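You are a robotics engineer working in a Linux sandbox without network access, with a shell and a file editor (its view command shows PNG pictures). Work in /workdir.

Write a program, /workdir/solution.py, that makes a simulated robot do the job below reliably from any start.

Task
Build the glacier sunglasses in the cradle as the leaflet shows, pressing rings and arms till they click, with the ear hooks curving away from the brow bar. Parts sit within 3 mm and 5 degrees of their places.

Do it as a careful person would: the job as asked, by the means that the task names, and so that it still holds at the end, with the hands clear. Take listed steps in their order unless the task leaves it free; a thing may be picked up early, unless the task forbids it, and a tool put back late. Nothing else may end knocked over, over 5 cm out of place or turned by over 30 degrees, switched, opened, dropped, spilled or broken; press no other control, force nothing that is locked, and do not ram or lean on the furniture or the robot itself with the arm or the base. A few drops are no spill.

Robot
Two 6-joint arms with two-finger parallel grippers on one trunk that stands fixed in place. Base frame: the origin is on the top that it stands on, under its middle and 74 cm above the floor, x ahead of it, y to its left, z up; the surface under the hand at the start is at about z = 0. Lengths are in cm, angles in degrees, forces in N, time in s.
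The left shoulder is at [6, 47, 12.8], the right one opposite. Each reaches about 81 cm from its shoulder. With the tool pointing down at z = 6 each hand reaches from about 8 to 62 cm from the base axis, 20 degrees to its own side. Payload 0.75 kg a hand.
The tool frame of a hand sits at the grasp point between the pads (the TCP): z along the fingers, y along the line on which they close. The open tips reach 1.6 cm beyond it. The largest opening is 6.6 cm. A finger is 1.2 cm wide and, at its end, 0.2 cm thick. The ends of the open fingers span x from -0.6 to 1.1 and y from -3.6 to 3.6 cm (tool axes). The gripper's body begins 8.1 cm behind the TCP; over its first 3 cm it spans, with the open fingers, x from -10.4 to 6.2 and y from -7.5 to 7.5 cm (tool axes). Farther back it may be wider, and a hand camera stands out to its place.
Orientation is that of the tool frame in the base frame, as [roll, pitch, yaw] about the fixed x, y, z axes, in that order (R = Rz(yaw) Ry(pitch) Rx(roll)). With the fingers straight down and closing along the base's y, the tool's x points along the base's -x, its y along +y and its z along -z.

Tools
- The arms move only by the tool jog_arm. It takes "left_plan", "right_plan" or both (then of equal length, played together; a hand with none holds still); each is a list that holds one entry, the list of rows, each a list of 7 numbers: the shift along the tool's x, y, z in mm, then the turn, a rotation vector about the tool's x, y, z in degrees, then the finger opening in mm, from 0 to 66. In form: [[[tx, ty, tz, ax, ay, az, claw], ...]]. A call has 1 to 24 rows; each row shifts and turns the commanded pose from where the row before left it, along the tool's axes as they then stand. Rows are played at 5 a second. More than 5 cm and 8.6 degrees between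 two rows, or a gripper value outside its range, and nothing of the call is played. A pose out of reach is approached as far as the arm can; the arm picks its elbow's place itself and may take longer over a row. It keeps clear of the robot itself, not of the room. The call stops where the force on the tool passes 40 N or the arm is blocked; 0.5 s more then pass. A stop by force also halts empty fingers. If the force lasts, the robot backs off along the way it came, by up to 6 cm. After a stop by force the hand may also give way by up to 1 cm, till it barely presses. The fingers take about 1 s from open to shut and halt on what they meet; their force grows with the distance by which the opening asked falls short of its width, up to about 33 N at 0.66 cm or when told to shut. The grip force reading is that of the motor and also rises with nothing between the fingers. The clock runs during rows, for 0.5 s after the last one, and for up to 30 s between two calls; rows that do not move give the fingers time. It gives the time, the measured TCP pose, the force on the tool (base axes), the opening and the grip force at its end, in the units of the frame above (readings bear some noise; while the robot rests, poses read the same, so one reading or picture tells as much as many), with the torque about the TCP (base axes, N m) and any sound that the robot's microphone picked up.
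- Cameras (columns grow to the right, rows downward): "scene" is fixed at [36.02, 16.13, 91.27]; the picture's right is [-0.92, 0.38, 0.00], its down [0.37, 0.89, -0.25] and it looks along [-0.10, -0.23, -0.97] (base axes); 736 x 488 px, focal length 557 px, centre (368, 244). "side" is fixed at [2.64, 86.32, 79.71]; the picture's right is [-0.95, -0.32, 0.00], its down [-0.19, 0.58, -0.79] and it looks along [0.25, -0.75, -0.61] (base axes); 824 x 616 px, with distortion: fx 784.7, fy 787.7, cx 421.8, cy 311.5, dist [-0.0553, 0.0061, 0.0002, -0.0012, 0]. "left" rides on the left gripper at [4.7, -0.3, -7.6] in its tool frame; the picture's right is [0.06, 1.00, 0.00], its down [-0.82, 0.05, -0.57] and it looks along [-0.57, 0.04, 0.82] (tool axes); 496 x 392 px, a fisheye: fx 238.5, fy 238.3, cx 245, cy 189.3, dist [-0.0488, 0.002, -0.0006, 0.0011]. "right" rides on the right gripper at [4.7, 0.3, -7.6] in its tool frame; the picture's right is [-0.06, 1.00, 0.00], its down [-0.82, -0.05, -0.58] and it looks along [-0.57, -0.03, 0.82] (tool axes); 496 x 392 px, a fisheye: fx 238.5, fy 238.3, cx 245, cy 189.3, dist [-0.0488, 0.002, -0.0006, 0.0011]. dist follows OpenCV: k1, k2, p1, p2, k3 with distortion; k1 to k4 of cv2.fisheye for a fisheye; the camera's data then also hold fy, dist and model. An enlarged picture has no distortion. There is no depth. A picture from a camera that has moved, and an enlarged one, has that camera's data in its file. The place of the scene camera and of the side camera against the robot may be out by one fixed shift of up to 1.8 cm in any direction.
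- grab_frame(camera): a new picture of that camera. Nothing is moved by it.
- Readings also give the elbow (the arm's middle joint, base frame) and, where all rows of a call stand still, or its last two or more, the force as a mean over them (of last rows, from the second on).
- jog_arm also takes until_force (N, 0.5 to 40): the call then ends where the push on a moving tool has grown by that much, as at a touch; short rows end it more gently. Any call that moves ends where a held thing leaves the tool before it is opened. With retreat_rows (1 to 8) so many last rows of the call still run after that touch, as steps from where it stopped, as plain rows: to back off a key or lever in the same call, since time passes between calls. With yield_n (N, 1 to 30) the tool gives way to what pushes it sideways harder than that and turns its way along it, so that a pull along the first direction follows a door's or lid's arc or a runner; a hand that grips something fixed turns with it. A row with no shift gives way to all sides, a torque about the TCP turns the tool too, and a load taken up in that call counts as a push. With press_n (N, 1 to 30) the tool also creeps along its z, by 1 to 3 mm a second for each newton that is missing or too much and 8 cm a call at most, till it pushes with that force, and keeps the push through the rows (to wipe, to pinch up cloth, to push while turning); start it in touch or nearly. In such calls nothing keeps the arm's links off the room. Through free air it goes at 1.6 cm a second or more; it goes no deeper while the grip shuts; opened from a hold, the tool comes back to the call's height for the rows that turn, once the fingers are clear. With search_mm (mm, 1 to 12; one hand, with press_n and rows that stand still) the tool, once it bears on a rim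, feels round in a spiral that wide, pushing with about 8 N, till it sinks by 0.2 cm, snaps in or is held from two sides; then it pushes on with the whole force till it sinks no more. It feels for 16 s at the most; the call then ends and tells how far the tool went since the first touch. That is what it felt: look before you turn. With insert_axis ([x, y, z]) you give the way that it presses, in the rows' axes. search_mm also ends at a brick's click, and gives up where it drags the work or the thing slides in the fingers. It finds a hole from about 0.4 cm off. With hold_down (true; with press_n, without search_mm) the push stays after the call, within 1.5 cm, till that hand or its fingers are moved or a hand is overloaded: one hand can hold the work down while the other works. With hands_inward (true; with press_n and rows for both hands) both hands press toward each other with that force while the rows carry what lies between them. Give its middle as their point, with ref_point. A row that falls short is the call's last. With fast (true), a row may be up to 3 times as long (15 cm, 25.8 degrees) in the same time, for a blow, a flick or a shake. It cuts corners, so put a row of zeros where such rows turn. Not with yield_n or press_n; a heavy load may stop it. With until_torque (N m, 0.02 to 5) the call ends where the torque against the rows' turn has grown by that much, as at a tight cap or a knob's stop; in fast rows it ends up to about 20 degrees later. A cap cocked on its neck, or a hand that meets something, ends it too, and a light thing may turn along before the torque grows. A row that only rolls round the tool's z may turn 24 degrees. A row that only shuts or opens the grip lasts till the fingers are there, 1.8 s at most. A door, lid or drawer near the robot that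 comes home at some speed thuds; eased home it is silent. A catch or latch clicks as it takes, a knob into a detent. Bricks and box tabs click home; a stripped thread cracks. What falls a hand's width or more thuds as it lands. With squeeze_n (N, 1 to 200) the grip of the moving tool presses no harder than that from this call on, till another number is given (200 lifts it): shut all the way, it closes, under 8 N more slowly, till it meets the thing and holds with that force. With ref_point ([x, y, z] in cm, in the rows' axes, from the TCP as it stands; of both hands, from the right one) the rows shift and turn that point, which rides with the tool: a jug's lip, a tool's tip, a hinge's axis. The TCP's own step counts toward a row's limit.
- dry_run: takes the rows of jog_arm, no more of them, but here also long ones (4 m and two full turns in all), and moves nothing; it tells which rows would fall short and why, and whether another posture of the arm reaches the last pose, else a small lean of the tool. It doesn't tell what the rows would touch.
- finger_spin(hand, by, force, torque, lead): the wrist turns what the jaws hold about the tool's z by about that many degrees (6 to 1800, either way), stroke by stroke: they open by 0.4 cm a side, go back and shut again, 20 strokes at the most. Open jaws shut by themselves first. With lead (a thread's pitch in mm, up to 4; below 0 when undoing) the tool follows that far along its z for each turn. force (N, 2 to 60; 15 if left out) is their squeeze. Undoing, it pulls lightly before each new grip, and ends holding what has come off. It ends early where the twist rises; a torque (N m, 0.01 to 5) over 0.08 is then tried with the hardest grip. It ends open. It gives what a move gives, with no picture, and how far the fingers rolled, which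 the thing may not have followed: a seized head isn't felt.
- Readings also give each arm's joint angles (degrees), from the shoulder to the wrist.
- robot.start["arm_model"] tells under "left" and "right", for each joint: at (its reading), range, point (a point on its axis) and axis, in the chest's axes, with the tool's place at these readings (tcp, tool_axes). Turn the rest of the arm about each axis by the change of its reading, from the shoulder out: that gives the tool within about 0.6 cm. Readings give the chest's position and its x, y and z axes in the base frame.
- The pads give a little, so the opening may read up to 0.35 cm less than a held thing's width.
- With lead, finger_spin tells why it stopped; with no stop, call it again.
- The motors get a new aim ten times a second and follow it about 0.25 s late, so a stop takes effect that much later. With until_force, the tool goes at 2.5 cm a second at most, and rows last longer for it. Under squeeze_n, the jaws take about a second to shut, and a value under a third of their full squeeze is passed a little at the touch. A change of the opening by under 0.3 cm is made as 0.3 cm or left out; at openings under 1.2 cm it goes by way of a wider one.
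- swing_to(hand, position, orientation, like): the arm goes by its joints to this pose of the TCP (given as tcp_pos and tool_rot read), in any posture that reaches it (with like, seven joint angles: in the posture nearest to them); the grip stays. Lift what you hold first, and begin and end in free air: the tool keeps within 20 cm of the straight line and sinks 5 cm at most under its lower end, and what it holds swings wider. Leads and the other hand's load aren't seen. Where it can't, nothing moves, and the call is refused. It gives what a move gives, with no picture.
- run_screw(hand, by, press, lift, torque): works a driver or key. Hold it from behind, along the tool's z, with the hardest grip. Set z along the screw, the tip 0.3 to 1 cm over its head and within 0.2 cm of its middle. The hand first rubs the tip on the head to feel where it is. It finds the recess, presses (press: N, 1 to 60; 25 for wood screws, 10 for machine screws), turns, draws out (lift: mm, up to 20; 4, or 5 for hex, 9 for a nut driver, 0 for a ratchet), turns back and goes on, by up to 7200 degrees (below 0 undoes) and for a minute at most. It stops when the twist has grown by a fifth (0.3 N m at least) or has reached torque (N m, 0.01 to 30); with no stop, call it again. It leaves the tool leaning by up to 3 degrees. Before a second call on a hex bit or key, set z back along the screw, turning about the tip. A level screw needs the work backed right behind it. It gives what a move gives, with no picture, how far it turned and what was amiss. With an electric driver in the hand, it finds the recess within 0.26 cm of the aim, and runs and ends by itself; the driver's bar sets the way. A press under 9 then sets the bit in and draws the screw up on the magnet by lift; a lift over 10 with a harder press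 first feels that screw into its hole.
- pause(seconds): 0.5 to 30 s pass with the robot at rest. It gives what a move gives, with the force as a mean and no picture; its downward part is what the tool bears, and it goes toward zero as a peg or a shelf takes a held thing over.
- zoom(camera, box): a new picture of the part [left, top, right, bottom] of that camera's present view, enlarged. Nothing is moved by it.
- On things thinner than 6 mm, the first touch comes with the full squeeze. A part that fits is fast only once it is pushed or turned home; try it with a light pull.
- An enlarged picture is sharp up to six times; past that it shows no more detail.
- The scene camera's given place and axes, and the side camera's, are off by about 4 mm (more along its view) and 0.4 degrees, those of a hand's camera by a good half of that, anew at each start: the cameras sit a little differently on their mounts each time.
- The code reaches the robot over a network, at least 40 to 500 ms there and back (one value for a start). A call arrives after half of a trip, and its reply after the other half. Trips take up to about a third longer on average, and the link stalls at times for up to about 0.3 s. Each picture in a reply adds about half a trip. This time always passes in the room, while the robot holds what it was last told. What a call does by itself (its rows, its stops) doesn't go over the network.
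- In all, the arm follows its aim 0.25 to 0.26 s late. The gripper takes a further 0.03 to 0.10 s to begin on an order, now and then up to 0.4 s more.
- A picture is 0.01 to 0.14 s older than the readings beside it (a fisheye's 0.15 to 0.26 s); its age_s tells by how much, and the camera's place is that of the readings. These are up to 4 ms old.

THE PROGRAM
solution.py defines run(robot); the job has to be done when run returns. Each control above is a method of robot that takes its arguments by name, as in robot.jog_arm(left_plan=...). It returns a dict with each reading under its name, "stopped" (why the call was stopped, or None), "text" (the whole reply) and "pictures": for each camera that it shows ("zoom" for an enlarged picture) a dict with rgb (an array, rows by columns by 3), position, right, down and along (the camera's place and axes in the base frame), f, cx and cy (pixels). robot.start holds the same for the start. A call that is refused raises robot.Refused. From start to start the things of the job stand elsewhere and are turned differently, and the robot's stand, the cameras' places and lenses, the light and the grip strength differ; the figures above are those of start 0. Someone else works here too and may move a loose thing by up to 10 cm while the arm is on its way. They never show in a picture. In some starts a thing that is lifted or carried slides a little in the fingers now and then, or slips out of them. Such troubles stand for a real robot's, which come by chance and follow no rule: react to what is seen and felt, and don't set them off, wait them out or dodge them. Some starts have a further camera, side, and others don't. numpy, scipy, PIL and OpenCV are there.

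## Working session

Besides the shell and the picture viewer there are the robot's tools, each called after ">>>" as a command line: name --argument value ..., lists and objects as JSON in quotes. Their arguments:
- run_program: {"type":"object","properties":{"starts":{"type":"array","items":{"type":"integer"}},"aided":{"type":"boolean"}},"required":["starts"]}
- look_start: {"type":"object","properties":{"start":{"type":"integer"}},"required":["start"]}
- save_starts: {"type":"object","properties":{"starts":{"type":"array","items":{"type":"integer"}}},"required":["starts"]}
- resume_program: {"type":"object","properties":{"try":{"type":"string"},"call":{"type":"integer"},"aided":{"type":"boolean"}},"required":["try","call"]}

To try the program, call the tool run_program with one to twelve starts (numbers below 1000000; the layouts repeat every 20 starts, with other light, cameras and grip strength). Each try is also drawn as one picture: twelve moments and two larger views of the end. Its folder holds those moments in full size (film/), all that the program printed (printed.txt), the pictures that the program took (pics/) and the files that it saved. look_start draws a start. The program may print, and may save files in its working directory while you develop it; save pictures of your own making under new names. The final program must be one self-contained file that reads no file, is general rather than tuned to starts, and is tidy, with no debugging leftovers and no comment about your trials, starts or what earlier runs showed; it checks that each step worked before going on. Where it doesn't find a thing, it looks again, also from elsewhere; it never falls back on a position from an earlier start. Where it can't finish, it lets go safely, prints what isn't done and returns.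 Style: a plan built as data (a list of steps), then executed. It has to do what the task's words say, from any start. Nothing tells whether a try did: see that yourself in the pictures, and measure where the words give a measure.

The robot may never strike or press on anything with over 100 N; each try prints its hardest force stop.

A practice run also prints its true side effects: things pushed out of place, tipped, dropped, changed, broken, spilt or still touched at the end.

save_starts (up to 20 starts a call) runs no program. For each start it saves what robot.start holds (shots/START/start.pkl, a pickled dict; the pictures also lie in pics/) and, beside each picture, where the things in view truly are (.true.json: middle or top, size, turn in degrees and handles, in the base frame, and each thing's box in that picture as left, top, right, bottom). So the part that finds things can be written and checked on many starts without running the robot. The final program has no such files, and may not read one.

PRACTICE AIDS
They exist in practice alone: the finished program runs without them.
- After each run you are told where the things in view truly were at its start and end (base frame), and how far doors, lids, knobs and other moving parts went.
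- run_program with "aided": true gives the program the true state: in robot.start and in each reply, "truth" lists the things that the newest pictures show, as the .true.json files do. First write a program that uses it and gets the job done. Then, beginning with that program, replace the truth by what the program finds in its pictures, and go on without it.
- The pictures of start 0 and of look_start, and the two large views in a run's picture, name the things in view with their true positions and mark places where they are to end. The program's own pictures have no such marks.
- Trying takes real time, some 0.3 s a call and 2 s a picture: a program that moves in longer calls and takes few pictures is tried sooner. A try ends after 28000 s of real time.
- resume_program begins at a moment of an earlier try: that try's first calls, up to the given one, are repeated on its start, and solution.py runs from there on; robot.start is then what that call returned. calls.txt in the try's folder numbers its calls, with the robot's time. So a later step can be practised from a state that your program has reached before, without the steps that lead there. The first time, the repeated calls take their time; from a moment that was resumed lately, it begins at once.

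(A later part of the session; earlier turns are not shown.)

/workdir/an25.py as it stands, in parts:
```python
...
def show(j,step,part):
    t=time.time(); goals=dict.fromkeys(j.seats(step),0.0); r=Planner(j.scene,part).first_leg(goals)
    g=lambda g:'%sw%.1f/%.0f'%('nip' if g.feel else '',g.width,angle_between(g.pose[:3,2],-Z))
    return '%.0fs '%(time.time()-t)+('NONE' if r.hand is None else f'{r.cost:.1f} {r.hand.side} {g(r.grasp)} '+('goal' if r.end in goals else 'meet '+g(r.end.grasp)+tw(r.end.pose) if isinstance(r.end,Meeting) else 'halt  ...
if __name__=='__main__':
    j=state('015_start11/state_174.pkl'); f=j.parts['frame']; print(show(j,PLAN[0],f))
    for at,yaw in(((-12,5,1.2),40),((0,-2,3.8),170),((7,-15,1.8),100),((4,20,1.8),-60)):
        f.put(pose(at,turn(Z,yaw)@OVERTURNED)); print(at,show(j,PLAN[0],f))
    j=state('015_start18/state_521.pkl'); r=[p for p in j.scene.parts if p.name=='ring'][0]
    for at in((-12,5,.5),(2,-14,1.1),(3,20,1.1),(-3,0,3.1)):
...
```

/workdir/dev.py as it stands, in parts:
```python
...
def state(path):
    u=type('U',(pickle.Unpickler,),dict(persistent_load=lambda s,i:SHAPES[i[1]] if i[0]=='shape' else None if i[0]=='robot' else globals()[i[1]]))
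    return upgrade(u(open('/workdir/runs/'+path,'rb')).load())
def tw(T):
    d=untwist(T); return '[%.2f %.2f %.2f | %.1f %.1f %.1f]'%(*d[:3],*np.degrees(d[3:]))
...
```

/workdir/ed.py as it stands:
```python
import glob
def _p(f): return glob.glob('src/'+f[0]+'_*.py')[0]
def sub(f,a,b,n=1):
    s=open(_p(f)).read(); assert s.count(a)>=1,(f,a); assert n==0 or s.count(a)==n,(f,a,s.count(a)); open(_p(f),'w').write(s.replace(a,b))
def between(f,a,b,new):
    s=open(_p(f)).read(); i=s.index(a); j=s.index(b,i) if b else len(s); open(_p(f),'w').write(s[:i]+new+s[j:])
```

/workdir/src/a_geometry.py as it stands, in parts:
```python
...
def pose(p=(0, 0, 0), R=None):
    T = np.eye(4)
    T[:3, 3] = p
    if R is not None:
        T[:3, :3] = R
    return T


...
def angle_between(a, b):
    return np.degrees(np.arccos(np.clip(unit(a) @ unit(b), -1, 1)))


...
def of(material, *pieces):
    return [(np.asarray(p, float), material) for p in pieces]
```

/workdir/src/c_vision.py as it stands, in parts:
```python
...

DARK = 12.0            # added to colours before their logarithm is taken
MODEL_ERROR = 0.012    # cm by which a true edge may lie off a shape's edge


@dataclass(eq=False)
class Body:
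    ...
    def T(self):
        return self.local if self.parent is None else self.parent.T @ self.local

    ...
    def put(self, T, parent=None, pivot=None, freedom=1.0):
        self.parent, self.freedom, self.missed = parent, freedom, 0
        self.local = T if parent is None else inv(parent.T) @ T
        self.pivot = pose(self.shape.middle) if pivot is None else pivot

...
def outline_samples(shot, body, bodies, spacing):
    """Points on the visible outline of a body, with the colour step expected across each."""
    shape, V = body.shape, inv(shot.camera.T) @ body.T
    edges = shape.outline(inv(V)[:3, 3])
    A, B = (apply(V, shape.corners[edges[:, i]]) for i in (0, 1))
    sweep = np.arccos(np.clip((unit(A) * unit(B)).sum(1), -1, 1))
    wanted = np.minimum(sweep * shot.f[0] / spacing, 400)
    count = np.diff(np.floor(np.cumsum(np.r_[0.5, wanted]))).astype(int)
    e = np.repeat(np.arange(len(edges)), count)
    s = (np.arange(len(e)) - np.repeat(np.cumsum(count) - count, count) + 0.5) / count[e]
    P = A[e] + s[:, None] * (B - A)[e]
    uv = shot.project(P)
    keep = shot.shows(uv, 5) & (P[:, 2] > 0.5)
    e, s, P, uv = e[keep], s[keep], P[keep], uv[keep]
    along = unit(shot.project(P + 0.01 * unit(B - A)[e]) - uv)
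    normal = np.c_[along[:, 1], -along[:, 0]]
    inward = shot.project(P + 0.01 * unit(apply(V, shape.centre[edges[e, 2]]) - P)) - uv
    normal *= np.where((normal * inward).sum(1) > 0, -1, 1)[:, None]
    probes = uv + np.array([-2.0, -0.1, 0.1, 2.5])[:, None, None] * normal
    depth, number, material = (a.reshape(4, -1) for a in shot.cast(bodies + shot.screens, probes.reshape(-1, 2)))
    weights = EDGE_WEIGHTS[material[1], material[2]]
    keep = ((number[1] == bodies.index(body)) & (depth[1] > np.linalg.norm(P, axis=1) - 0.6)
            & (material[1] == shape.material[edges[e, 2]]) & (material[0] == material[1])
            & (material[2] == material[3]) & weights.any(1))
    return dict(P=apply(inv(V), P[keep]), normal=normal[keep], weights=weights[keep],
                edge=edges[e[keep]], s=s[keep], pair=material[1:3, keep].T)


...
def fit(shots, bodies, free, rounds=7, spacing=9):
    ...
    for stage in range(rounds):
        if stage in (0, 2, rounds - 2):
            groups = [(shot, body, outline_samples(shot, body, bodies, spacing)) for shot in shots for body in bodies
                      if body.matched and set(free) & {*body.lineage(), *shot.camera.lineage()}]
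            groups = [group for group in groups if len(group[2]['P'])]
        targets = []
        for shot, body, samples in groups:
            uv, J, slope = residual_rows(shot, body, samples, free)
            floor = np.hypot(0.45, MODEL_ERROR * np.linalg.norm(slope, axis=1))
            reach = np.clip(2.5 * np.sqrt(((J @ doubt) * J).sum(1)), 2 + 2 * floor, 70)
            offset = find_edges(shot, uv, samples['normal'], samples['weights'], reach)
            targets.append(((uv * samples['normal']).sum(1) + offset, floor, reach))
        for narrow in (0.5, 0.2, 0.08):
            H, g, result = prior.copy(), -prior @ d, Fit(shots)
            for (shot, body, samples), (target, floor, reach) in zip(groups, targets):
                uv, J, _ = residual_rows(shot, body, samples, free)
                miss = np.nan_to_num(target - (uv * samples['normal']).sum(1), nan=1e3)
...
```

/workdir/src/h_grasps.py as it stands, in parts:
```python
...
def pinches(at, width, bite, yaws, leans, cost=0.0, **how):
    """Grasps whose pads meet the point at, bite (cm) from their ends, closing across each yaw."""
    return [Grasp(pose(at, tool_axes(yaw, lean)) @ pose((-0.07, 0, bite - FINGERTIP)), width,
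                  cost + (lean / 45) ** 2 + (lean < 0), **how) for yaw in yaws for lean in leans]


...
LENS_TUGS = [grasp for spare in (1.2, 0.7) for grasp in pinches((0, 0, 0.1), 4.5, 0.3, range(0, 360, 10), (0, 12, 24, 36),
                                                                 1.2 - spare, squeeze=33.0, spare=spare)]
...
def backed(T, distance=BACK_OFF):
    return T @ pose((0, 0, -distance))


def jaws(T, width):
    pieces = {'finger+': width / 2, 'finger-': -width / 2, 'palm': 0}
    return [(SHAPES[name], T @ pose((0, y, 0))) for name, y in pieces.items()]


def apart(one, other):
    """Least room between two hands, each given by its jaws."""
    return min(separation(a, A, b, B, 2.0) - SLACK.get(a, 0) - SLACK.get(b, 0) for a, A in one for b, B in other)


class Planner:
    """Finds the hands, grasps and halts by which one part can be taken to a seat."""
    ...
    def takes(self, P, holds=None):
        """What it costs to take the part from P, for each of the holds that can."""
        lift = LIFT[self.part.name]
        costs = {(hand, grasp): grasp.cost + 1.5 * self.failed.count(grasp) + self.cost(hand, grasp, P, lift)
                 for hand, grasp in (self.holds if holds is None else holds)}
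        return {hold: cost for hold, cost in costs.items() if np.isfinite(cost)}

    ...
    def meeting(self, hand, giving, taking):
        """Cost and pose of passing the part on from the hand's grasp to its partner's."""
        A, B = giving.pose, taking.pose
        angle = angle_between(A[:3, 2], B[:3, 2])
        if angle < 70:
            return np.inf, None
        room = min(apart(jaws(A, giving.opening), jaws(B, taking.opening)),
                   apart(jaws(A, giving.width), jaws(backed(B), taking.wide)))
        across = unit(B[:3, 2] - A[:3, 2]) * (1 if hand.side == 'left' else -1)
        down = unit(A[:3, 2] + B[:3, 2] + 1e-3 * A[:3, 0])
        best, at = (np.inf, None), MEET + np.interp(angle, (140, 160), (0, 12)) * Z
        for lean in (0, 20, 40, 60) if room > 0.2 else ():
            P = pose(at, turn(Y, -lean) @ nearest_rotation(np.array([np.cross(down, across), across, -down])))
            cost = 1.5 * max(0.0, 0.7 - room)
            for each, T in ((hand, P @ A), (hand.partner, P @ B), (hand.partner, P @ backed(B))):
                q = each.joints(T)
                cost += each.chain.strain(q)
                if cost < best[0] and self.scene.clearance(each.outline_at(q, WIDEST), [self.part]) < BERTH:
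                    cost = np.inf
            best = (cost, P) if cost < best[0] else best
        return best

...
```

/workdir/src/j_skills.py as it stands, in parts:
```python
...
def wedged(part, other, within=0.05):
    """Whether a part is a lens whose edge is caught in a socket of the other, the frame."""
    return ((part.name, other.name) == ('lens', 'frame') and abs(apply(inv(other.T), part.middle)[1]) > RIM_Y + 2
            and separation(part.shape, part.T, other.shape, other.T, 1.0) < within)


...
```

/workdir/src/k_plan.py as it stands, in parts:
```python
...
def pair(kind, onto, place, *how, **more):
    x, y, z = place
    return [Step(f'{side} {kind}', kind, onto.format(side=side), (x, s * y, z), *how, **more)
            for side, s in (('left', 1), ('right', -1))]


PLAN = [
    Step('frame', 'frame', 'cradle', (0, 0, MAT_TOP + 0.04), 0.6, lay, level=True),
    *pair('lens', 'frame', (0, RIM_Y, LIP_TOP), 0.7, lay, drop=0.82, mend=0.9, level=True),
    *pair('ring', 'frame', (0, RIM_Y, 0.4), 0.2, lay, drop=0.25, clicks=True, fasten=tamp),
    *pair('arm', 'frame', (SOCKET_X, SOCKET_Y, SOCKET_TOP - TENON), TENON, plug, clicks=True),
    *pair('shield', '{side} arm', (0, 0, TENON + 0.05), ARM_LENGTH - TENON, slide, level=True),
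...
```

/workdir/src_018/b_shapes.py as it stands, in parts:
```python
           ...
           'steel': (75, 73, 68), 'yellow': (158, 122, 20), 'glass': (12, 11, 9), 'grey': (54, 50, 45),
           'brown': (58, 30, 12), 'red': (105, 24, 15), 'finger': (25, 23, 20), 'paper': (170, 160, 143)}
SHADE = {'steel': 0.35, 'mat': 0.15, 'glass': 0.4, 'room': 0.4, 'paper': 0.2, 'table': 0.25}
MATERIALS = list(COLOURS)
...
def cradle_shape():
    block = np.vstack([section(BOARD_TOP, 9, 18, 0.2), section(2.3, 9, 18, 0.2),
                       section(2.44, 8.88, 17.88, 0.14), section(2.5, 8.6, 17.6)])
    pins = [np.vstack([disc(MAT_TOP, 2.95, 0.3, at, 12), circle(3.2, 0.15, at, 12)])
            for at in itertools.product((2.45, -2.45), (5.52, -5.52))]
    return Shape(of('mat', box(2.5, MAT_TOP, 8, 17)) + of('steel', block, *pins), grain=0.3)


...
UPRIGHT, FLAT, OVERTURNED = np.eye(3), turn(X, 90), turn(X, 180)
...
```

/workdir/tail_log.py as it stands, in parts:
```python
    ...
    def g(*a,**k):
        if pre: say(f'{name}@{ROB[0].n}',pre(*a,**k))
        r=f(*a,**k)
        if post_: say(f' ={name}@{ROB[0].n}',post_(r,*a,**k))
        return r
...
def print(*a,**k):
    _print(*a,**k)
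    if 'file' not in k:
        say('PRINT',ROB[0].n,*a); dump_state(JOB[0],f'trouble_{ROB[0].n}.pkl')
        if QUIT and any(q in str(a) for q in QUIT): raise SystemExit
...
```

```bash
cd /workdir && cat > e5.py <<'EOF'
from ed import *
sub('h','''        room = min(apart(jaws(A, giving.opening), jaws(B, taking.opening)),
                   apart(jaws(A, giving.width), jaws(backed(B), taking.wide)))
''','''        room = min(apart(jaws(A, giving.opening), jaws(B, taking.opening)),
                   apart(jaws(A, giving.width), jaws(backed(B), taking.wide)))
        if room < 0.2 or apart(jaws(A, giving.width), jaws(B, taking.width)) < 0.1:
            return np.inf, None
''')
sub('h',"for lean in (0, 20, 40, 60) if room > 0.2 else ():","for lean in (0, 20, 40, 60):")
EOF
python e5.py; cat > an36.py <<'EOF'
from an25 import *
for r in ('018_start23','018_start27','018_start31','018_start38','018_start39'):
    L=open(f'runs/{r}/dev.txt').read()
    for side,n in re.findall(r'#### (left|right) shield @(\d+)',L)[:2]:
        j=state(f'{r}/state_{n}.pkl'); st=[s for s in PLAN if s.name==side+' shield'][0]
        for p in j.scene.stock:
            if p.name=='shield' and p.T[2,2]<.5: print(r,side,show(j,st,p)[:60],flush=True)
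j=state('015_start11/state_174.pkl'); f=j.parts['frame']; print(show(j,PLAN[0],f))
j=state('015_start18/state_521.pkl'); r=[p for p in j.scene.parts if p.name=='ring'][0]
r.put(pose((2,-14,1.1),OVERTURNED)); print(show(j,PLAN[3],r))
for n in (172,637):
    j=state(f'018_start22/state_{n}.pkl'); sc=j.scene; frame=j.parts['frame']; lens=[p for p in sc.stock if wedged(p,frame)][0]
    def room(tug, hold):
        A, B = lens.T @ tug.pose, jaws(frame.T @ hold.pose, hold.width)
        return min(apart(jaws(A, tug.opening), B), apart(jaws(backed(A), tug.wide), B))
    t=time.time()
    tugs = Planner(sc, lens).takes(lens.T, itertools.product(sc.hands, LENS_TUGS)); holds = Planner(sc, frame).takes(frame.T)
    pairs = sorted(itertools.product(tugs, holds), key=lambda pair: tugs[pair[0]] + holds[pair[1]])
    for k,((hand, tug), (helper, hold)) in enumerate(pairs):
        if hand is not helper and room(tug, hold) > 0.7: print(n,len(tugs),len(holds),k,hand.side,tw(lens.T@tug.pose),tug.spare,tw(frame.T@hold.pose),room(tug,hold),time.time()-t); break
    else: print('none')
EOF
timeout 570 python an36.py; grep -h "first_leg.*meet" runs/018_*/dev.txt | cut -c1-80 | sort | uniq | head
```

```text
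018_start23 left 4s 12.9 left nipw1.4/90 meet w0.9/0[-13.00 0.00 15.00 | 45.0
018_start23 right 5s 9.3 left nipw1.4/90 meet w0.9/28[-13.00 0.00 15.00 | 44.1
018_start27 left 4s 8.3 right nipw1.4/90 meet w0.9/15[-13.00 0.00 15.00 | 21.
018_start27 right 4s 10.2 right nipw1.4/90 meet w0.9/52[-13.00 0.00 15.00 | 66
018_start31 left 4s 8.1 right nipw1.4/90 meet w0.9/15[-13.00 0.00 15.00 | 21.
018_start31 right 4s 9.6 right nipw1.4/90 meet w0.9/52[-13.00 0.00 15.00 | 66.
018_start38 left 6s 9.5 right nipw1.4/102 meet w0.9/28[-13.00 0.00 15.00 | 41
018_start38 right 5s 13.6 right nipw1.4/102 meet w0.9/0[-13.00 0.00 15.00 | -0
018_start39 left 5s 12.3 left nipw1.4/102 meet w0.9/52[-13.00 0.00 15.00 | 49
018_start39 right 6s 11.6 left nipw1.4/102 meet w0.9/28[-13.00 0.00 15.00 | 50
8s 10.2 left w5.5/180 meet w5.5/24[-13.00 0.00 24.60 | 0.0 139.9 -113.3]
9s 12.0 right nipw4.6/180 meet w5.3/12[-13.00 0.00 27.00 | -31.0 116.8 105.2]
172 28 33 106 left [-0.39 9.62 3.96 | 106.6 105.4 -34.5] 1.2 [0.09 -3.68 4.28 | -126.8 -127.6 -0.2] 0.7999999999999999 2.2059381008148193
none
 =first_leg@1017 shield 9.6 right nipw1.4/90 meet w0.9/52
 =first_leg@1139 shield 13.6 right nipw1.4/102 meet w0.9/0
 =first_leg@769 shield 8.3 right nipw1.4/90 meet w0.9/15
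 =first_leg@792 shield 8.1 right nipw1.4/90 meet w0.9/28
 =first_leg@836 shield 12.9 left nipw1.4/90 meet w0.9/0
 =first_leg@855 shield 12.2 left nipw1.4/102 meet w0.9/52
 =first_leg@855 shield 8.1 right nipw1.4/90 meet w0.9/28
 =first_leg@893 shield 10.2 right nipw1.4/90 meet w0.9/52
 =first_leg@949 shield 9.3 left nipw1.4/90 meet w0.9/28
 =first_leg@966 shield 11.6 left nipw1.4/102 meet w0.9/28
```

```bash
cd /workdir && cat > an37.py <<'EOF'
from an25 import *
for r,n in (('018_start22',172),('018_start22',637),('018_start21',169),('018_start21',448)):
    try: j=state(f'{r}/state_{n}.pkl')
    except Exception as e: print(e); continue
    sc=j.scene; frame=j.parts['frame']; lens=[p for p in sc.stock if wedged(p,frame)][0]; print(tw(lens.T),tw(frame.T))
    def room(tug, hold):
        A, B = lens.T @ tug.pose, jaws(frame.T @ hold.pose, hold.width)
        return min(apart(jaws(A, tug.opening), B), apart(jaws(backed(A), tug.wide), B))
    tugs = Planner(sc, lens).takes(lens.T, itertools.product(sc.hands, LENS_TUGS)); holds = Planner(sc, frame).takes(frame.T)
    def d(T): return '%.0f/%.0f'%(np.degrees(np.arctan2(-T[1,0],-T[0,0])),angle_between(T[:3,2],-Z))
    print('tugs',[(h.side[0],d(lens.T@g.pose),g.spare) for h,g in tugs if h.side=='left'])
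    best=sorted([(-round(room(t,o),2),round(tugs[h,t]+holds[p,o],1),h.side[0],d(lens.T@t.pose),d(frame.T@o.pose)) for (h,t),(p,o) in itertools.product(tugs,holds) if h is not p])
    print(best[:5])
EOF
timeout 570 python an37.py
```

```text
[-0.38 8.90 2.77 | -0.2 -1.1 -60.4] [0.07 -0.00 2.67 | 0.2 -0.0 0.3]
tugs [('l', '-60/1', 1.2), ('l', '60/1', 1.2), ('l', '70/1', 1.2), ('l', '80/1', 1.2), ('l', '100/1', 1.2), ('l', '-120/1', 1.2), ('l', '-110/1', 1.2), ('l', '-100/1', 1.2), ('l', '-101/13', 1.2), ('l', '-91/13', 1.2), ('l', '-91/25', 1.2), ('l', '-91/37', 1.2), ('l', '-80/1', 1.2), ('l', '-70/1', 1.2), ('l', '-60/1', 0.7), ('l', '60/1', 0.7), ('l', '70/1', 0.7), ('l', '80/1', 0.7), ('l', '100/1', 0.7), ('l', '-120/1', 0.7), ('l', '-110/1', 0.7), ('l', '-100/1', 0.7), ('l', '-101/13', 0.7), ('l', '-91/13', 0.7), ('l', '-91/25', 0.7), ('l', '-91/37', 0.7), ('l', '-80/1', 0.7), ('l', '-70/1', 0.7)]
[(-0.8, np.float64(2.5), 'l', '-91/37', '-90/0'), (-0.8, np.float64(3.0), 'l', '-91/37', '-90/0'), (np.float64(-0.8), np.float64(3.5), 'l', '-91/37', '-105/0'), (np.float64(-0.8), np.float64(3.5), 'l', '-91/37', '-75/0'), (np.float64(-0.8), np.float64(4.0), 'l', '-91/37', '-105/0')]
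[-0.68 8.73 2.81 | -1.0 0.0 -94.5] [-0.01 -0.02 2.67 | -0.1 -0.2 -1.3]
tugs [('l', '-95/1', 1.2), ('l', '-94/13', 1.2), ('l', '-85/1', 1.2), ('l', '-84/13', 1.2), ('l', '-75/1', 1.2), ('l', '-65/1', 1.2), ('l', '-55/1', 1.2), ('l', '75/1', 1.2), ('l', '85/1', 1.2), ('l', '95/1', 1.2), ('l', '105/1', 1.2), ('l', '135/1', 1.2), ('l', '145/1', 1.2), ('l', '-105/1', 1.2), ('l', '-95/1', 0.7), ('l', '-94/13', 0.7), ('l', '-85/1', 0.7), ('l', '-84/13', 0.7), ('l', '-75/1', 0.7), ('l', '-65/1', 0.7), ('l', '-55/1', 0.7), ('l', '75/1', 0.7), ('l', '85/1', 0.7), ('l', '95/1', 0.7), ('l', '105/1', 0.7), ('l', '135/1', 0.7), ('l', '145/1', 0.7), ('l', '-105/1', 0.7)]
[(np.float64(0.12), np.float64(2.7), 'l', '135/1', '-106/0'), (np.float64(0.12), np.float64(3.2), 'l', '135/1', '-106/0'), (np.float64(0.13), np.float64(1.7), 'l', '135/1', '-91/0'), (np.float64(0.13), np.float64(2.2), 'l', '135/1', '-91/0'), (np.float64(0.17), np.float64(4.9), 'l', '105/1', '-141/0')]
[-1.08 9.35 2.83 | -0.5 -2.4 -54.5] [0.01 0.05 2.68 | -0.1 -0.1 1.6]
tugs [('l', '-34/2', 1.2), ('l', '-24/2', 1.2), ('l', '-24/14', 1.2), ('l', '-14/2', 1.2), ('l', '76/2', 1.2), ('l', '76/11', 1.2), ('l', '76/23', 1.2), ('l', '86/2', 1.2), ('l', '86/11', 1.2), ('l', '86/23', 1.2), ('l', '87/35', 1.2), ('l', '146/2', 1.2), ('l', '156/2', 1.2), ('l', '166/2', 1.2), ('l', '165/10', 1.2), ('l', '-115/13', 1.2), ('l', '-115/25', 1.2), ('l', '-104/2', 1.2), ('l', '-105/13', 1.2), ('l', '-105/25', 1.2), ('l', '-106/37', 1.2), ('l', '-94/2', 1.2), ('l', '-95/13', 1.2), ('l', '-95/25', 1.2), ('l', '-96/37', 1.2), ('l', '-85/14', 1.2), ('l', '-85/26', 1.2), ('l', '-86/38', 1.2), ('l', '-34/2', 0.7), ('l', '-24/2', 0.7), ('l', '-24/14', 0.7), ('l', '-14/2', 0.7), ('l', '76/2', 0.7), ('l', '76/11', 0.7), ('l', '76/23', 0.7), ('l',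 '86/2', 0.7), ('l', '86/11', 0.7), ('l', '86/23', 0.7), ('l', '87/35', 0.7), ('l', '146/2', 0.7), ('l', '156/2', 0.7), ('l', '166/2', 0.7), ('l', '165/10', 0.7), ('l', '-115/13', 0.7), ('l', '-115/25', 0.7), ('l', '-104/2', 0.7), ('l', '-105/13', 0.7), ('l', '-105/25', 0.7), ('l', '-106/37', 0.7), ('l', '-94/2', 0.7), ('l', '-95/13', 0.7), ('l', '-95/25', 0.7), ('l', '-96/37', 0.7), ('l', '-85/14', 0.7), ('l', '-85/26', 0.7), ('l', '-86/38', 0.7)]
[(-0.8, np.float64(2.2), 'l', '-96/37', '-88/0'), (np.float64(-0.8), np.float64(2.7), 'l', '-106/37', '-88/0'), (-0.8, np.float64(2.7), 'l', '-96/37', '-88/0'), (-0.8, np.float64(2.8), 'l', '-86/38', '-88/0'), (np.float64(-0.8), np.float64(3.2), 'l', '-106/37', '-88/0')]
[-0.86 9.36 2.80 | -0.9 -1.5 -61.1] [-0.02 -0.01 2.65 | 0.2 -0.2 0.2]
tugs [('l', '-41/2', 1.2), ('l', '-31/2', 1.2), ('l', '-21/2', 1.2), ('l', '-21/13', 1.2), ('l', '-11/13', 1.2), ('l', '69/2', 1.2), ('l', '69/11', 1.2), ('l', '69/23', 1.2), ('l', '79/2', 1.2), ('l', '89/2', 1.2), ('l', '89/11', 1.2), ('l', '89/23', 1.2), ('l', '89/35', 1.2), ('l', '149/2', 1.2), ('l', '149/11', 1.2), ('l', '159/2', 1.2), ('l', '-111/2', 1.2), ('l', '-111/13', 1.2), ('l', '-112/25', 1.2), ('l', '-101/2', 1.2), ('l', '-101/13', 1.2), ('l', '-102/25', 1.2), ('l', '-102/37', 1.2), ('l', '-91/2', 1.2), ('l', '-91/14', 1.2), ('l', '-91/26', 1.2), ('l', '-92/37', 1.2), ('l', '-81/14', 1.2), ('l', '-81/26', 1.2), ('l', '-82/38', 1.2), ('l', '-41/2', 0.7), ('l', '-31/2', 0.7), ('l', '-21/2', 0.7), ('l', '-21/13', 0.7), ('l', '-11/13', 0.7), ('l', '69/2', 0.7), ('l', '69/11', 0.7), ('l', '69/23', 0.7), ('l', '79/2', 0.7), ('l', '89/2', 0.7), ('l', '89/11', 0.7), ('l', '89/23', 0.7), ('l', '89/35', 0.7), ('l', '149/2', 0.7), ('l', '149/11', 0.7), ('l', '159/2', 0.7), ('l', '-111/2',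 0.7), ('l', '-111/13', 0.7), ('l', '-112/25', 0.7), ('l', '-101/2', 0.7), ('l', '-101/13', 0.7), ('l', '-102/25', 0.7), ('l', '-102/37', 0.7), ('l', '-91/2', 0.7), ('l', '-91/14', 0.7), ('l', '-91/26', 0.7), ('l', '-92/37', 0.7), ('l', '-81/14', 0.7), ('l', '-81/26', 0.7), ('l', '-82/38', 0.7)]
[(-0.8, np.float64(2.2), 'l', '-92/37', '-90/0'), (-0.8, np.float64(2.5), 'l', '-102/37', '-90/0'), (-0.8, np.float64(2.7), 'l', '-92/37', '-90/0'), (-0.8, np.float64(2.9), 'l', '-82/38', '-90/0'), (-0.8, np.float64(3.0), 'l', '-102/37', '-90/0')]
```

```bash
cd /workdir && cat > e6.py <<'EOF'
from ed import *
between('h',"LENS_TUGS =","# For each part: the turns","""LENS_TUGS = [grasp for bite in (0.3, 0.22, 0.14) for grasp in pinches(
    (0, 0, 0.1), 4.5, bite, range(0, 360, 10), (0, 12, 24, 36), 20 * (0.3 - bite), squeeze=33.0)]
""")
EOF
python e6.py; sed -i 's/^    print(.tugs.*//' an37.py; timeout 570 python an37.py | cut -c1-200; grep -n "####" runs/018_start21/dev.txt | head -4
```

```text
[-0.38 8.90 2.77 | -0.2 -1.1 -60.4] [0.07 -0.00 2.67 | 0.2 -0.0 0.3]
[(-0.8, np.float64(2.5), 'l', '-91/37', '-90/0'), (np.float64(-0.8), np.float64(3.5), 'l', '-91/37', '-105/0'), (np.float64(-0.8), np.float64(3.5), 'l', '-91/37', '-75/0'), (-0.8, np.float64(4.0), 'l'
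[-0.68 8.73 2.81 | -1.0 0.0 -94.5] [-0.01 -0.02 2.67 | -0.1 -0.2 -1.3]
[(np.float64(-0.8), np.float64(5.7), 'l', '-84/37', '-91/0'), (np.float64(-0.8), np.float64(5.8), 'l', '-84/37', '-91/12'), (-0.8, np.float64(5.9), 'l', '-94/37', '-91/0'), (np.float64(-0.8), np.float
[-1.08 9.35 2.83 | -0.5 -2.4 -54.5] [0.01 0.05 2.68 | -0.1 -0.1 1.6]
[(-0.8, np.float64(2.2), 'l', '-96/37', '-88/0'), (np.float64(-0.8), np.float64(2.7), 'l', '-106/37', '-88/0'), (-0.8, np.float64(2.8), 'l', '-86/38', '-88/0'), (np.float64(-0.8), np.float64(3.2), 'l'
[-0.86 9.36 2.80 | -0.9 -1.5 -61.1] [-0.02 -0.01 2.65 | 0.2 -0.2 0.2]
[(-0.8, np.float64(2.2), 'l', '-92/37', '-90/0'), (-0.8, np.float64(2.5), 'l', '-102/37', '-90/0'), (-0.8, np.float64(2.9), 'l', '-82/38', '-90/0'), (np.float64(-0.8), np.float64(3.2), 'l', '-92/37', 
64:#### frame @101 t=172
92:#### left lens @169 t=284
145:#### frame @255 t=440
190:#### left lens @356 t=623
```

```bash
cd /workdir && grep "####" runs/018_start20/dev.txt | tr '\n' ' '; (timeout 500 python replay.py 018_start20 0 260; grep -v "look@\|advance" /tmp/replay/dev.txt | cut -c1-150 | tail -42)
```

```text
#### frame @100 t=156 #### left lens @178 t=283 #### right lens @263 t=422 #### left ring @332 t=539 #### right ring @439 t=720 #### left arm @528 t=848 #### right arm @627 t=1033 #### left shield @724 t=1223 #### right shield @893 t=1534 #### left hook @996 t=1691 #### right hook @1111 t=1910 diverged 60 pause grab_frame
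 =calibrate@17 [ 4.24 -0.27 -7.49]
 =calibrate@28 [ 4.47  0.16 -7.79]
search@30 frame missed 0
examine@37 frame [ 8.76 16.52  2.07]
    refit frame [-0.02 -0.07 0.17 | 0.1 1.5 0.6] 235 0.90 6.2s TRUE 8.5 16.5 2.1 yaw 0 tilt 0 ERR -0.0 0.0 0.1
 =examine@53 True [8.51 16.54 1.59 | 0.1 -0.7 -0.0] TRUE 8.5 16.5 2.1 yaw 0 tilt 0 ERR -0.0 0.0 0.1
search@53 arm missed 2
examine@53 arm [9.71 3.04 6.36]
PRINT 57 diverged 60 pause grab_frame
```

```bash
cd /workdir && grep "look@" /tmp/replay/dev.txt | cut -c1-200 | tail -7; echo; grep "look@" runs/018_start20/dev.txt | cut -c1-200 | sed -n 6,11p
```

```text
  look@30 t=30 0.2s r[-0.04 0.10 0.05 | -0.5 -0.0 0.2] bo40/40 ri8/11 ri14/18 ar11/11
  look@37 t=38 0.4s l[0.12 -0.09 -0.02 | 0.2 0.1 -0.1] r[0.25 0.07 0.23 | -0.4 0.3 -0.3] bo86/97 cr24/128 le13/16 le11/14 ri30/37 ri25/29 ar10/10 ho12/12 ho11/12
  look@43 t=51 0.1s l[0.07 0.08 0.01 | -0.0 -0.2 0.0] bo47/49 cr37/56 le16/16
  look@46 t=52 0.3s l[-0.01 0.03 0.03 | 0.1 0.1 -0.1] bo90/93 cr58/94 le30/30
  look@50 t=59 0.1s l[0.11 -0.05 -0.05 | -0.0 -0.1 -0.3] bo49/52 le12/14 ar3/18
  look@53 t=61 0.3s l[0.03 -0.12 -0.01 | -0.2 0.1 0.0] bo103/113 cr20/35 le22/28 le20/23 ar2/17
  look@57 t=74 0.2s l[0.10 0.09 -0.07 | 0.2 0.1 0.1] bo54/59 cr16/67 ri10/12 ri8/12 fr28/48

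  look@37 t=38 1.1s l[0.13 -0.10 0.03 | 0.1 -0.1 -0.1] r[0.25 0.01 0.30 | -0.3 0.1 -0.3] bo87/98 cr57/130 le15/17 le11/14 ri32/40 ri25/32 ar10/10 ar9/10 ho11/11 ho11/12
  look@43 t=51 0.2s l[0.06 -0.03 -0.06 | -0.1 -0.2 0.1] bo47/49 cr36/57 le16/16
  look@46 t=52 0.3s l[-0.02 0.04 0.02 | 0.1 0.2 -0.1] bo90/93 cr50/80 le30/30
  look@50 t=59 0.1s l[0.22 -0.16 -0.14 | -0.0 -0.2 -0.1] bo49/51 le13/13 le10/11 ar12/18
  look@53 t=61 0.6s l[-0.01 -0.03 0.02 | -0.1 0.1 -0.1] bo99/111 cr17/42 le23/28 le21/23 ar13/18
  look@60 t=74 1.7s l[0.00 0.04 -0.06 | 0.0 0.2 -0.0] r[0.02 0.06 0.00 | -0.0 -0.2 -0.1] bo97/106 cr51/131 le14/16 le10/12 ri39/48 ri23/33 ar10/10 ho12/13 ho11/12 fr59/85
```

```bash
cd /workdir && python - <<'EOF'
import cv2,numpy as np
n=['0037_0','0037_1','0057_0','0046_1']
ims=[cv2.imread(f'/tmp/replay/fits/{k}.jpg') for k in n]
ims=[cv2.resize(i[:392],None,fx=1.8,fy=1.8,interpolation=cv2.INTER_CUBIC) for i in ims]
cv2.imwrite('pics/m1.png',np.vstack([np.hstack(ims[:2]),np.hstack(ims[2:])]))
EOF
```

```text
(no output)
```

View /workdir/pics/m1.png

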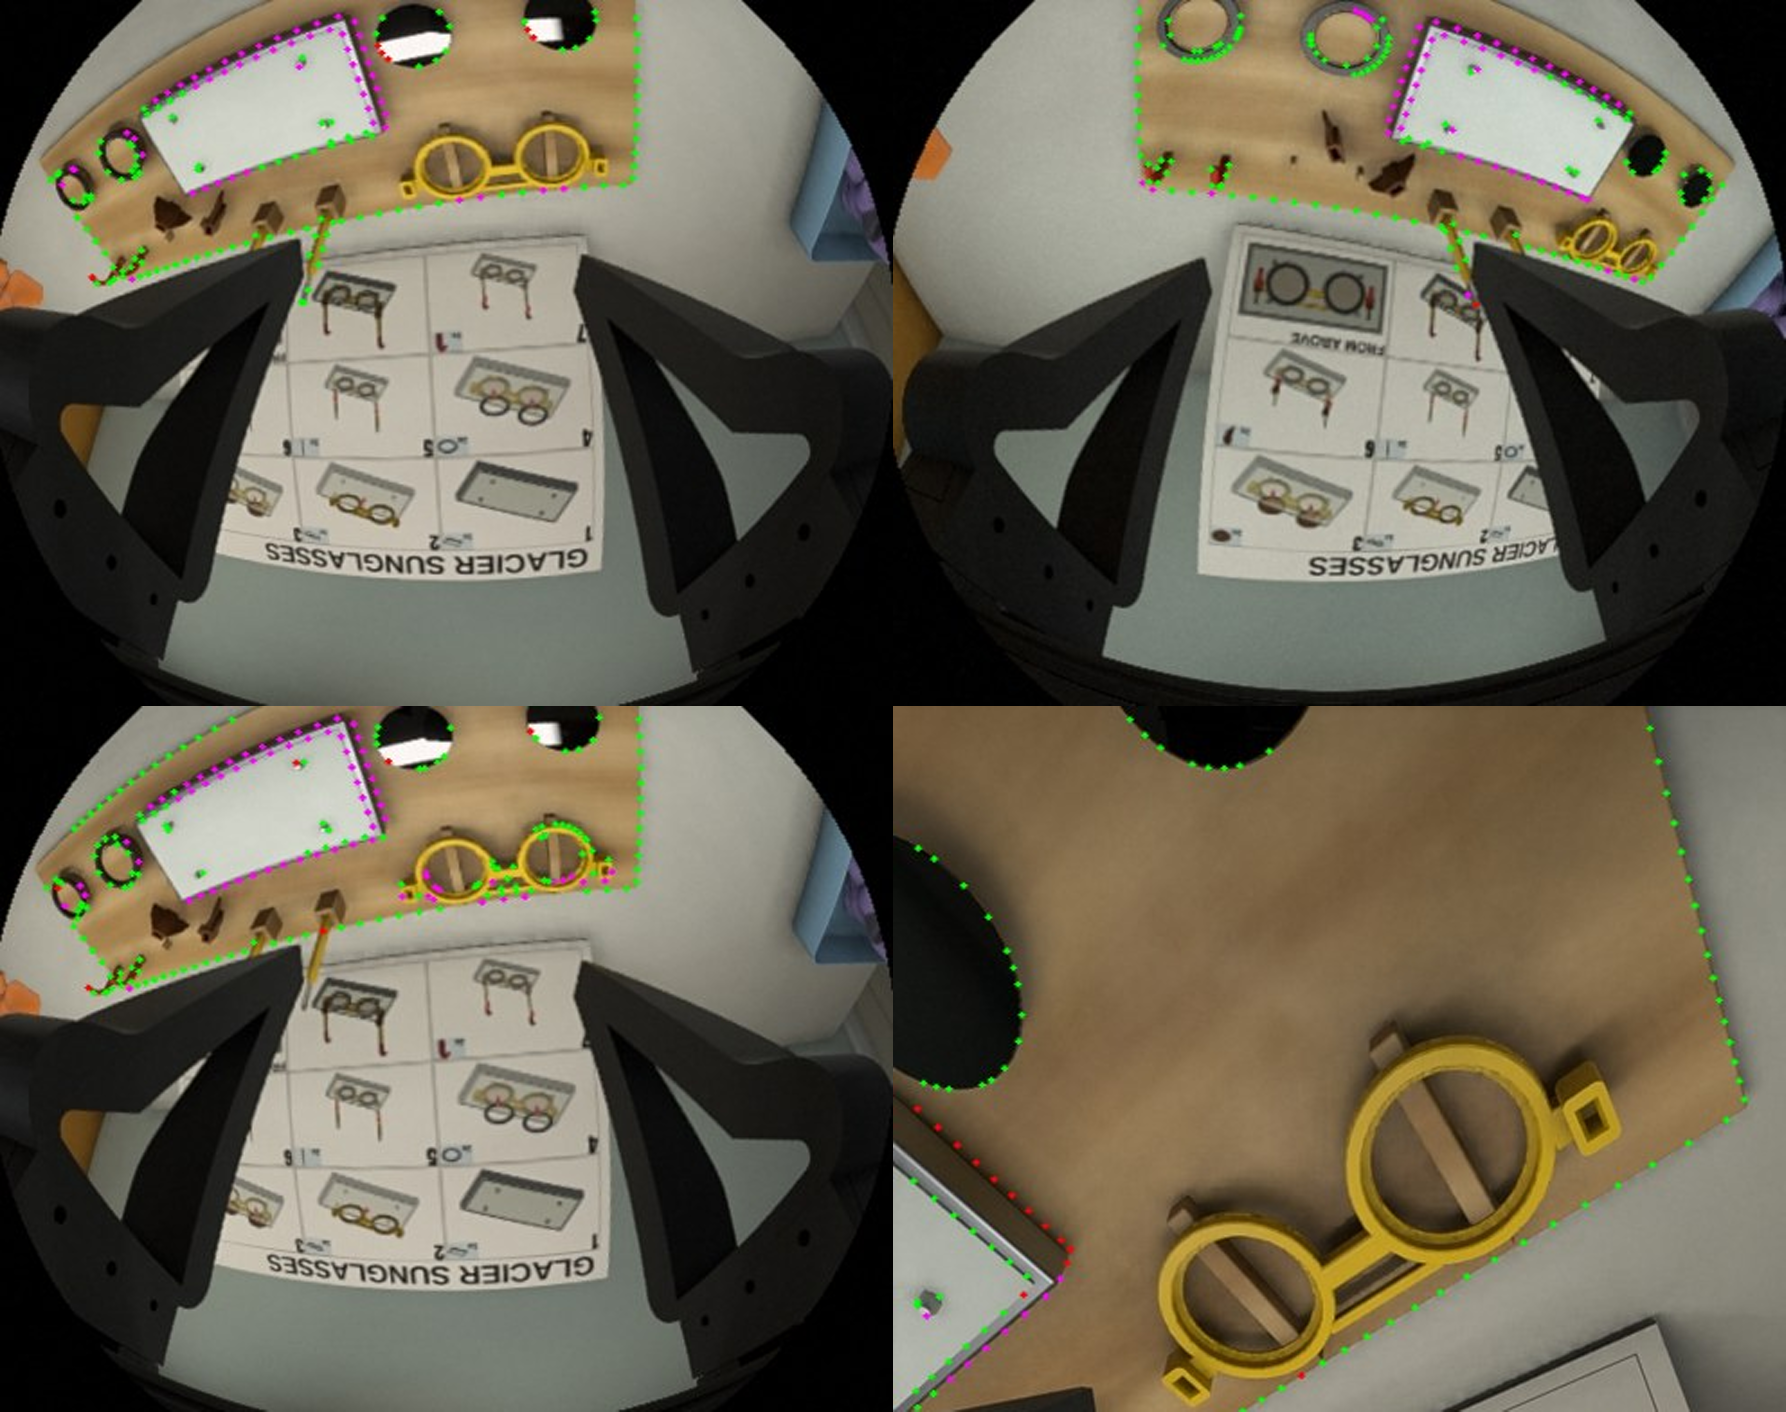

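```bash
cd /workdir && cat > e7.py <<'EOF'
from ed import *
sub('b',"""'finger': (25, 23, 20), 'paper': (170, 160, 143)}
SHADE = {'steel': 0.35,""","""'finger': (25, 23, 20), 'paper': (170, 160, 143),
           'chrome': (75, 73, 68)}
SHADE = {'steel': 0.35, 'chrome': 0.35,""")
sub('b',"of('steel', block, *pins)","of('chrome', block) + of('steel', *pins)")
sub('c',"""DARK = 12.0            # added to colours before their logarithm is taken
MODEL_ERROR = 0.012    # cm by which a true edge may lie off a shape's edge
""","""DARK = 12.0    # added to colours before their logarithm is taken
# How far (cm) a seen edge may lie off a shape's edge; reflections blur those of the cradle's block and mat.
EDGE_ERROR = np.array([0.15 if material in ('chrome', 'mat') else 0.012 for material in MATERIALS])
""")
sub('c',"""weights=weights[keep],
                edge=edges[e[keep]], s=s[keep], pair=material[1:3, keep].T)""","""weights=weights[keep],
                error=EDGE_ERROR[material[1, keep]])""")
sub('c',"e, s, P, uv = e[keep], s[keep], P[keep], uv[keep]","e, P, uv = e[keep], P[keep], uv[keep]")
sub('c',"MODEL_ERROR * np.linalg.norm","samples['error'] * np.linalg.norm")
EOF
python e7.py; (timeout 500 python replay.py 018_start20 0 260; grep -v "advance" /tmp/replay/dev.txt | cut -c1-170 | sed -n '8,70p')
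```

```text
frame: the frame does not go straight down
frame: something holds the left hand down
diverged 155 pause grab_frame
search@30 frame missed 0
  look@37 t=38 0.4s l[0.12 -0.11 -0.01 | 0.2 0.1 -0.1] r[0.24 0.07 0.24 | -0.4 0.3 -0.4] bo85/97 cr99/128 le13/16 le11/14 ri31/38 ri23/28 ar10/10 ho12/12 ho11/12
examine@37 frame [ 8.55 16.43  2.  ]
  look@43 t=51 0.2s l[0.05 0.05 0.03 | 0.0 -0.1 0.0] bo47/49 cr44/55 le15/15
  look@46 t=52 0.3s l[-0.01 0.03 0.02 | 0.1 0.1 -0.1] bo90/93 cr66/95 le30/30
  look@50 t=59 0.1s l[0.23 -0.17 -0.15 | -0.0 -0.2 -0.1] bo51/52 le13/13 le10/11 ar12/18
  look@53 t=61 0.3s l[-0.00 -0.05 0.03 | -0.2 0.1 -0.1] bo102/113 cr38/38 le25/28 le22/24 ar13/18
    refit frame [-0.03 0.01 0.10 | 0.7 2.5 1.2] 230 0.87 6.5s TRUE 8.5 16.5 2.1 yaw 0 tilt 0 ERR 0.0 -0.0 0.1
 =examine@53 True [8.53 16.49 1.57 | 0.5 -0.8 0.1] TRUE 8.5 16.5 2.1 yaw 0 tilt 0 ERR 0.0 -0.0 0.1
search@53 shield missed 0
  look@60 t=74 0.5s l[0.05 0.08 -0.08 | 0.1 0.2 -0.0] r[0.04 0.00 0.05 | -0.1 -0.1 -0.2] bo95/105 cr108/130 le13/15 le10/12 ri41/50 ri25/35 ar10/10 ho13/13 ho11/12 fr62/9
examine@60 shield [  5.76 -12.53   2.13]
  look@66 t=97 0.3s r[0.07 0.32 -0.08 | -0.1 0.5 -0.2] bo48/48 cr37/37 ri37/43 ri16/17 ar12/17 ho11/11 ho10/12
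  look@69 t=99 0.3s r[-0.00 0.02 0.01 | 0.1 0.0 0.0] bo57/57 cr64/67 ri45/50 ri15/16 ar15/18 ho11/11 ho12/12
  look@74 t=109 0.3s r[0.41 -0.14 -0.15 | 0.2 -0.1 -0.1] bo52/57 cr20/33 ri23/23 ri24/24 ho20/20 ho12/12
  look@77 t=111 0.4s r[0.04 -0.02 0.02 | -0.1 -0.1 0.1] bo61/65 cr72/114 ri69/74 ri18/18 ho20/20 ho11/11
    refit shield [0.02 0.08 0.02 | 1.8 -2.2 0.4] 99 0.96 1.2s TRUE 5.8 -12.5 2.1 yaw 211 tilt 0 ERR 0.0 -0.0 0.0
 =examine@77 True [5.80 -12.52 0.62 | 0.4 0.3 31.2] TRUE 5.8 -12.5 2.1 yaw 211 tilt 0 ERR 0.0 -0.0 0.0
search@77 shield missed 0
  look@84 t=128 0.5s l[0.03 0.05 -0.06 | 0.1 0.1 -0.0] r[0.16 -0.04 0.02 | 0.1 0.0 -0.1] bo95/104 cr96/131 le13/16 le11/13 ri28/39 ri22/28 ar11/11 ar11/13 ho11/11 ho10/11
examine@84 shield [ 7.81 -7.72  2.18]
  look@90 t=147 0.4s r[0.13 -0.06 -0.01 | 0.2 -0.1 -0.1] bo45/50 cr57/75 ar16/17 ar22/22 fr16/26 sh12/15
  look@93 t=148 1.1s r[0.03 -0.00 0.01 | -0.1 0.0 -0.0] bo68/75 cr102/136 ar18/19 ar22/24 fr15/30 sh27/39
  look@97 t=155 0.3s r[0.16 -0.13 -0.06 | -0.0 0.0 -0.0] bo41/47 cr28/41 ri22/22 ri17/17 ar16/24 ho17/17 sh15/17
  look@100 t=156 0.4s r[0.03 -0.03 0.01 | -0.1 -0.0 -0.0] bo55/60 cr98/137 ri26/26 ri23/24 ar34/44 ho17/17 sh45/48
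    refit shield [-0.02 -0.06 0.03 | -1.5 -1.1 -2.5] 89 0.94 1.2s TRUE 7.8 -7.7 2.1 yaw -36 tilt 0 ERR 0.0 0.0 0.0
 =examine@100 True [7.81 -7.69 0.63 | -0.1 0.1 143.7] TRUE 7.8 -7.7 2.1 yaw -36 tilt 0 ERR 0.0 0.0 0.0
#### frame @100 t=156
 =first_leg@100 frame 1.5 left w5.5/0 goal
grip@102 frame [8.57 16.48 1.60 | 0.1 -1.1 -0.1]
  look@107 t=174 0.9s l[0.19 0.21 0.00 | 0.2 0.1 -0.0] bo123/127 cr64/93 le28/28 ar19/20 fr248/285
 =behold@107 frame [8.51 16.49 1.56 | -0.2 -0.1 -0.0] TRUE 8.5 16.5 2.1 yaw 0 tilt 0 ERR 0.0 -0.0 0.1
  look@113 t=186 1.3s l[0.03 0.04 -0.01 | 0.0 -0.0 0.1] bo115/133 cr62/84 le26/28 ri11/15 ri10/14 ar20/21 ar8/10 fr258/301 sh10/10
 =behold@113 frame [8.51 16.51 1.56 | -0.2 -0.1 -0.1] TRUE 8.5 16.5 2.1 yaw 0 tilt 0 ERR 0.0 0.0 0.1
 =grip@118 [-0.04 -0.04 0.10 | 0.1 -0.3 0.2] F5 w5.38 c0
  look@126 t=206 1.2s l[0.00 0.02 0.00 | 0.1 0.0 -0.0] bo92/107 cr51/68 le26/27 ri7/11 ri7/11 ar19/19 ar11/13 fr231/305
 =behold@126 frame [0.01 0.01 -0.07 | 0.4 -0.3 -0.6] TRUE 8.4 16.5 3.9 yaw 1 tilt 1 ERR 0.1 -0.0 0.0
  look@132 t=215 1.1s l[0.07 0.08 -0.07 | -0.0 0.1 0.0] bo108/110 cr180/187 ri21/28 ri32/34 ar26/27 ho14/15 ho12/12 fr240/265 sh18/19 sh11/15
 =behold@132 frame [0.02 0.00 -0.07 | 0.2 -0.4 -0.6] TRUE 0.0 0.0 7.2 yaw 0 tilt 1 ERR 0.0 -0.0 0.1
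  look@140 t=226 3.2s l[0.02 -0.02 -0.01 | 0.0 -0.0 -0.0] r[0.25 -0.12 -0.03 | 0.1 -0.1 -0.2] bo160/175 cr480/516 ri37/45 ri19/19 ar30/32 ho15/16 ho13/14 fr606/663 sh33/3
 =behold@140 frame [0.02 0.00 -0.10 | -0.1 -0.0 -0.7] TRUE 0.1 -0.1 5.4 yaw 0 tilt 0 ERR -0.1 0.0 0.1
    refit frame [0.00 0.00 0.00 | 0.0 -0.0 0.0] 602 0.91 14.9s TRUE 0.1 -0.1 5.4 yaw 0 tilt 0 ERR -0.1 0.0 0.1
    refit cradle [0.01 0.02 0.00 | -0.0 0.0 -0.1] 474 0.93 2.4s 
  look@148 t=241 2.7s l[0.01 0.00 -0.01 | -0.1 -0.0 -0.0] r[0.02 0.01 0.01 | -0.1 0.0 -0.0] bo145/155 cr324/364 ri45/52 ri19/20 ar19/20 ho14/15 ho14/14 fr607/686 sh22/22 
 =behold@148 frame [0.01 0.01 -0.09 | -0.1 0.1 -0.6] TRUE 0.0 0.0 4.1 yaw 0 tilt 1 ERR 0.0 0.0 0.1
 =line_up@148 2 [0.02 0.04 0.95 | 0.3 0.2 0.1]
 =ease [-0.01 -0.00 3.55 | -0.1 0.6 -0.0] F4 w5.38 c0
PRINT 165 frame: the frame does not go straight down
#### frame @166 t=261
 =first_leg@166 NONE
set_aside@166 left
 =ease [-0.02 0.01 3.52 | -0.1 0.6 -0.0] F3 w5.38 c0
let_go@176 left F3 w5.38 c0
PRINT 183 frame: something holds the left hand down
PRINT 183 diverged 155 pause grab_frame
```

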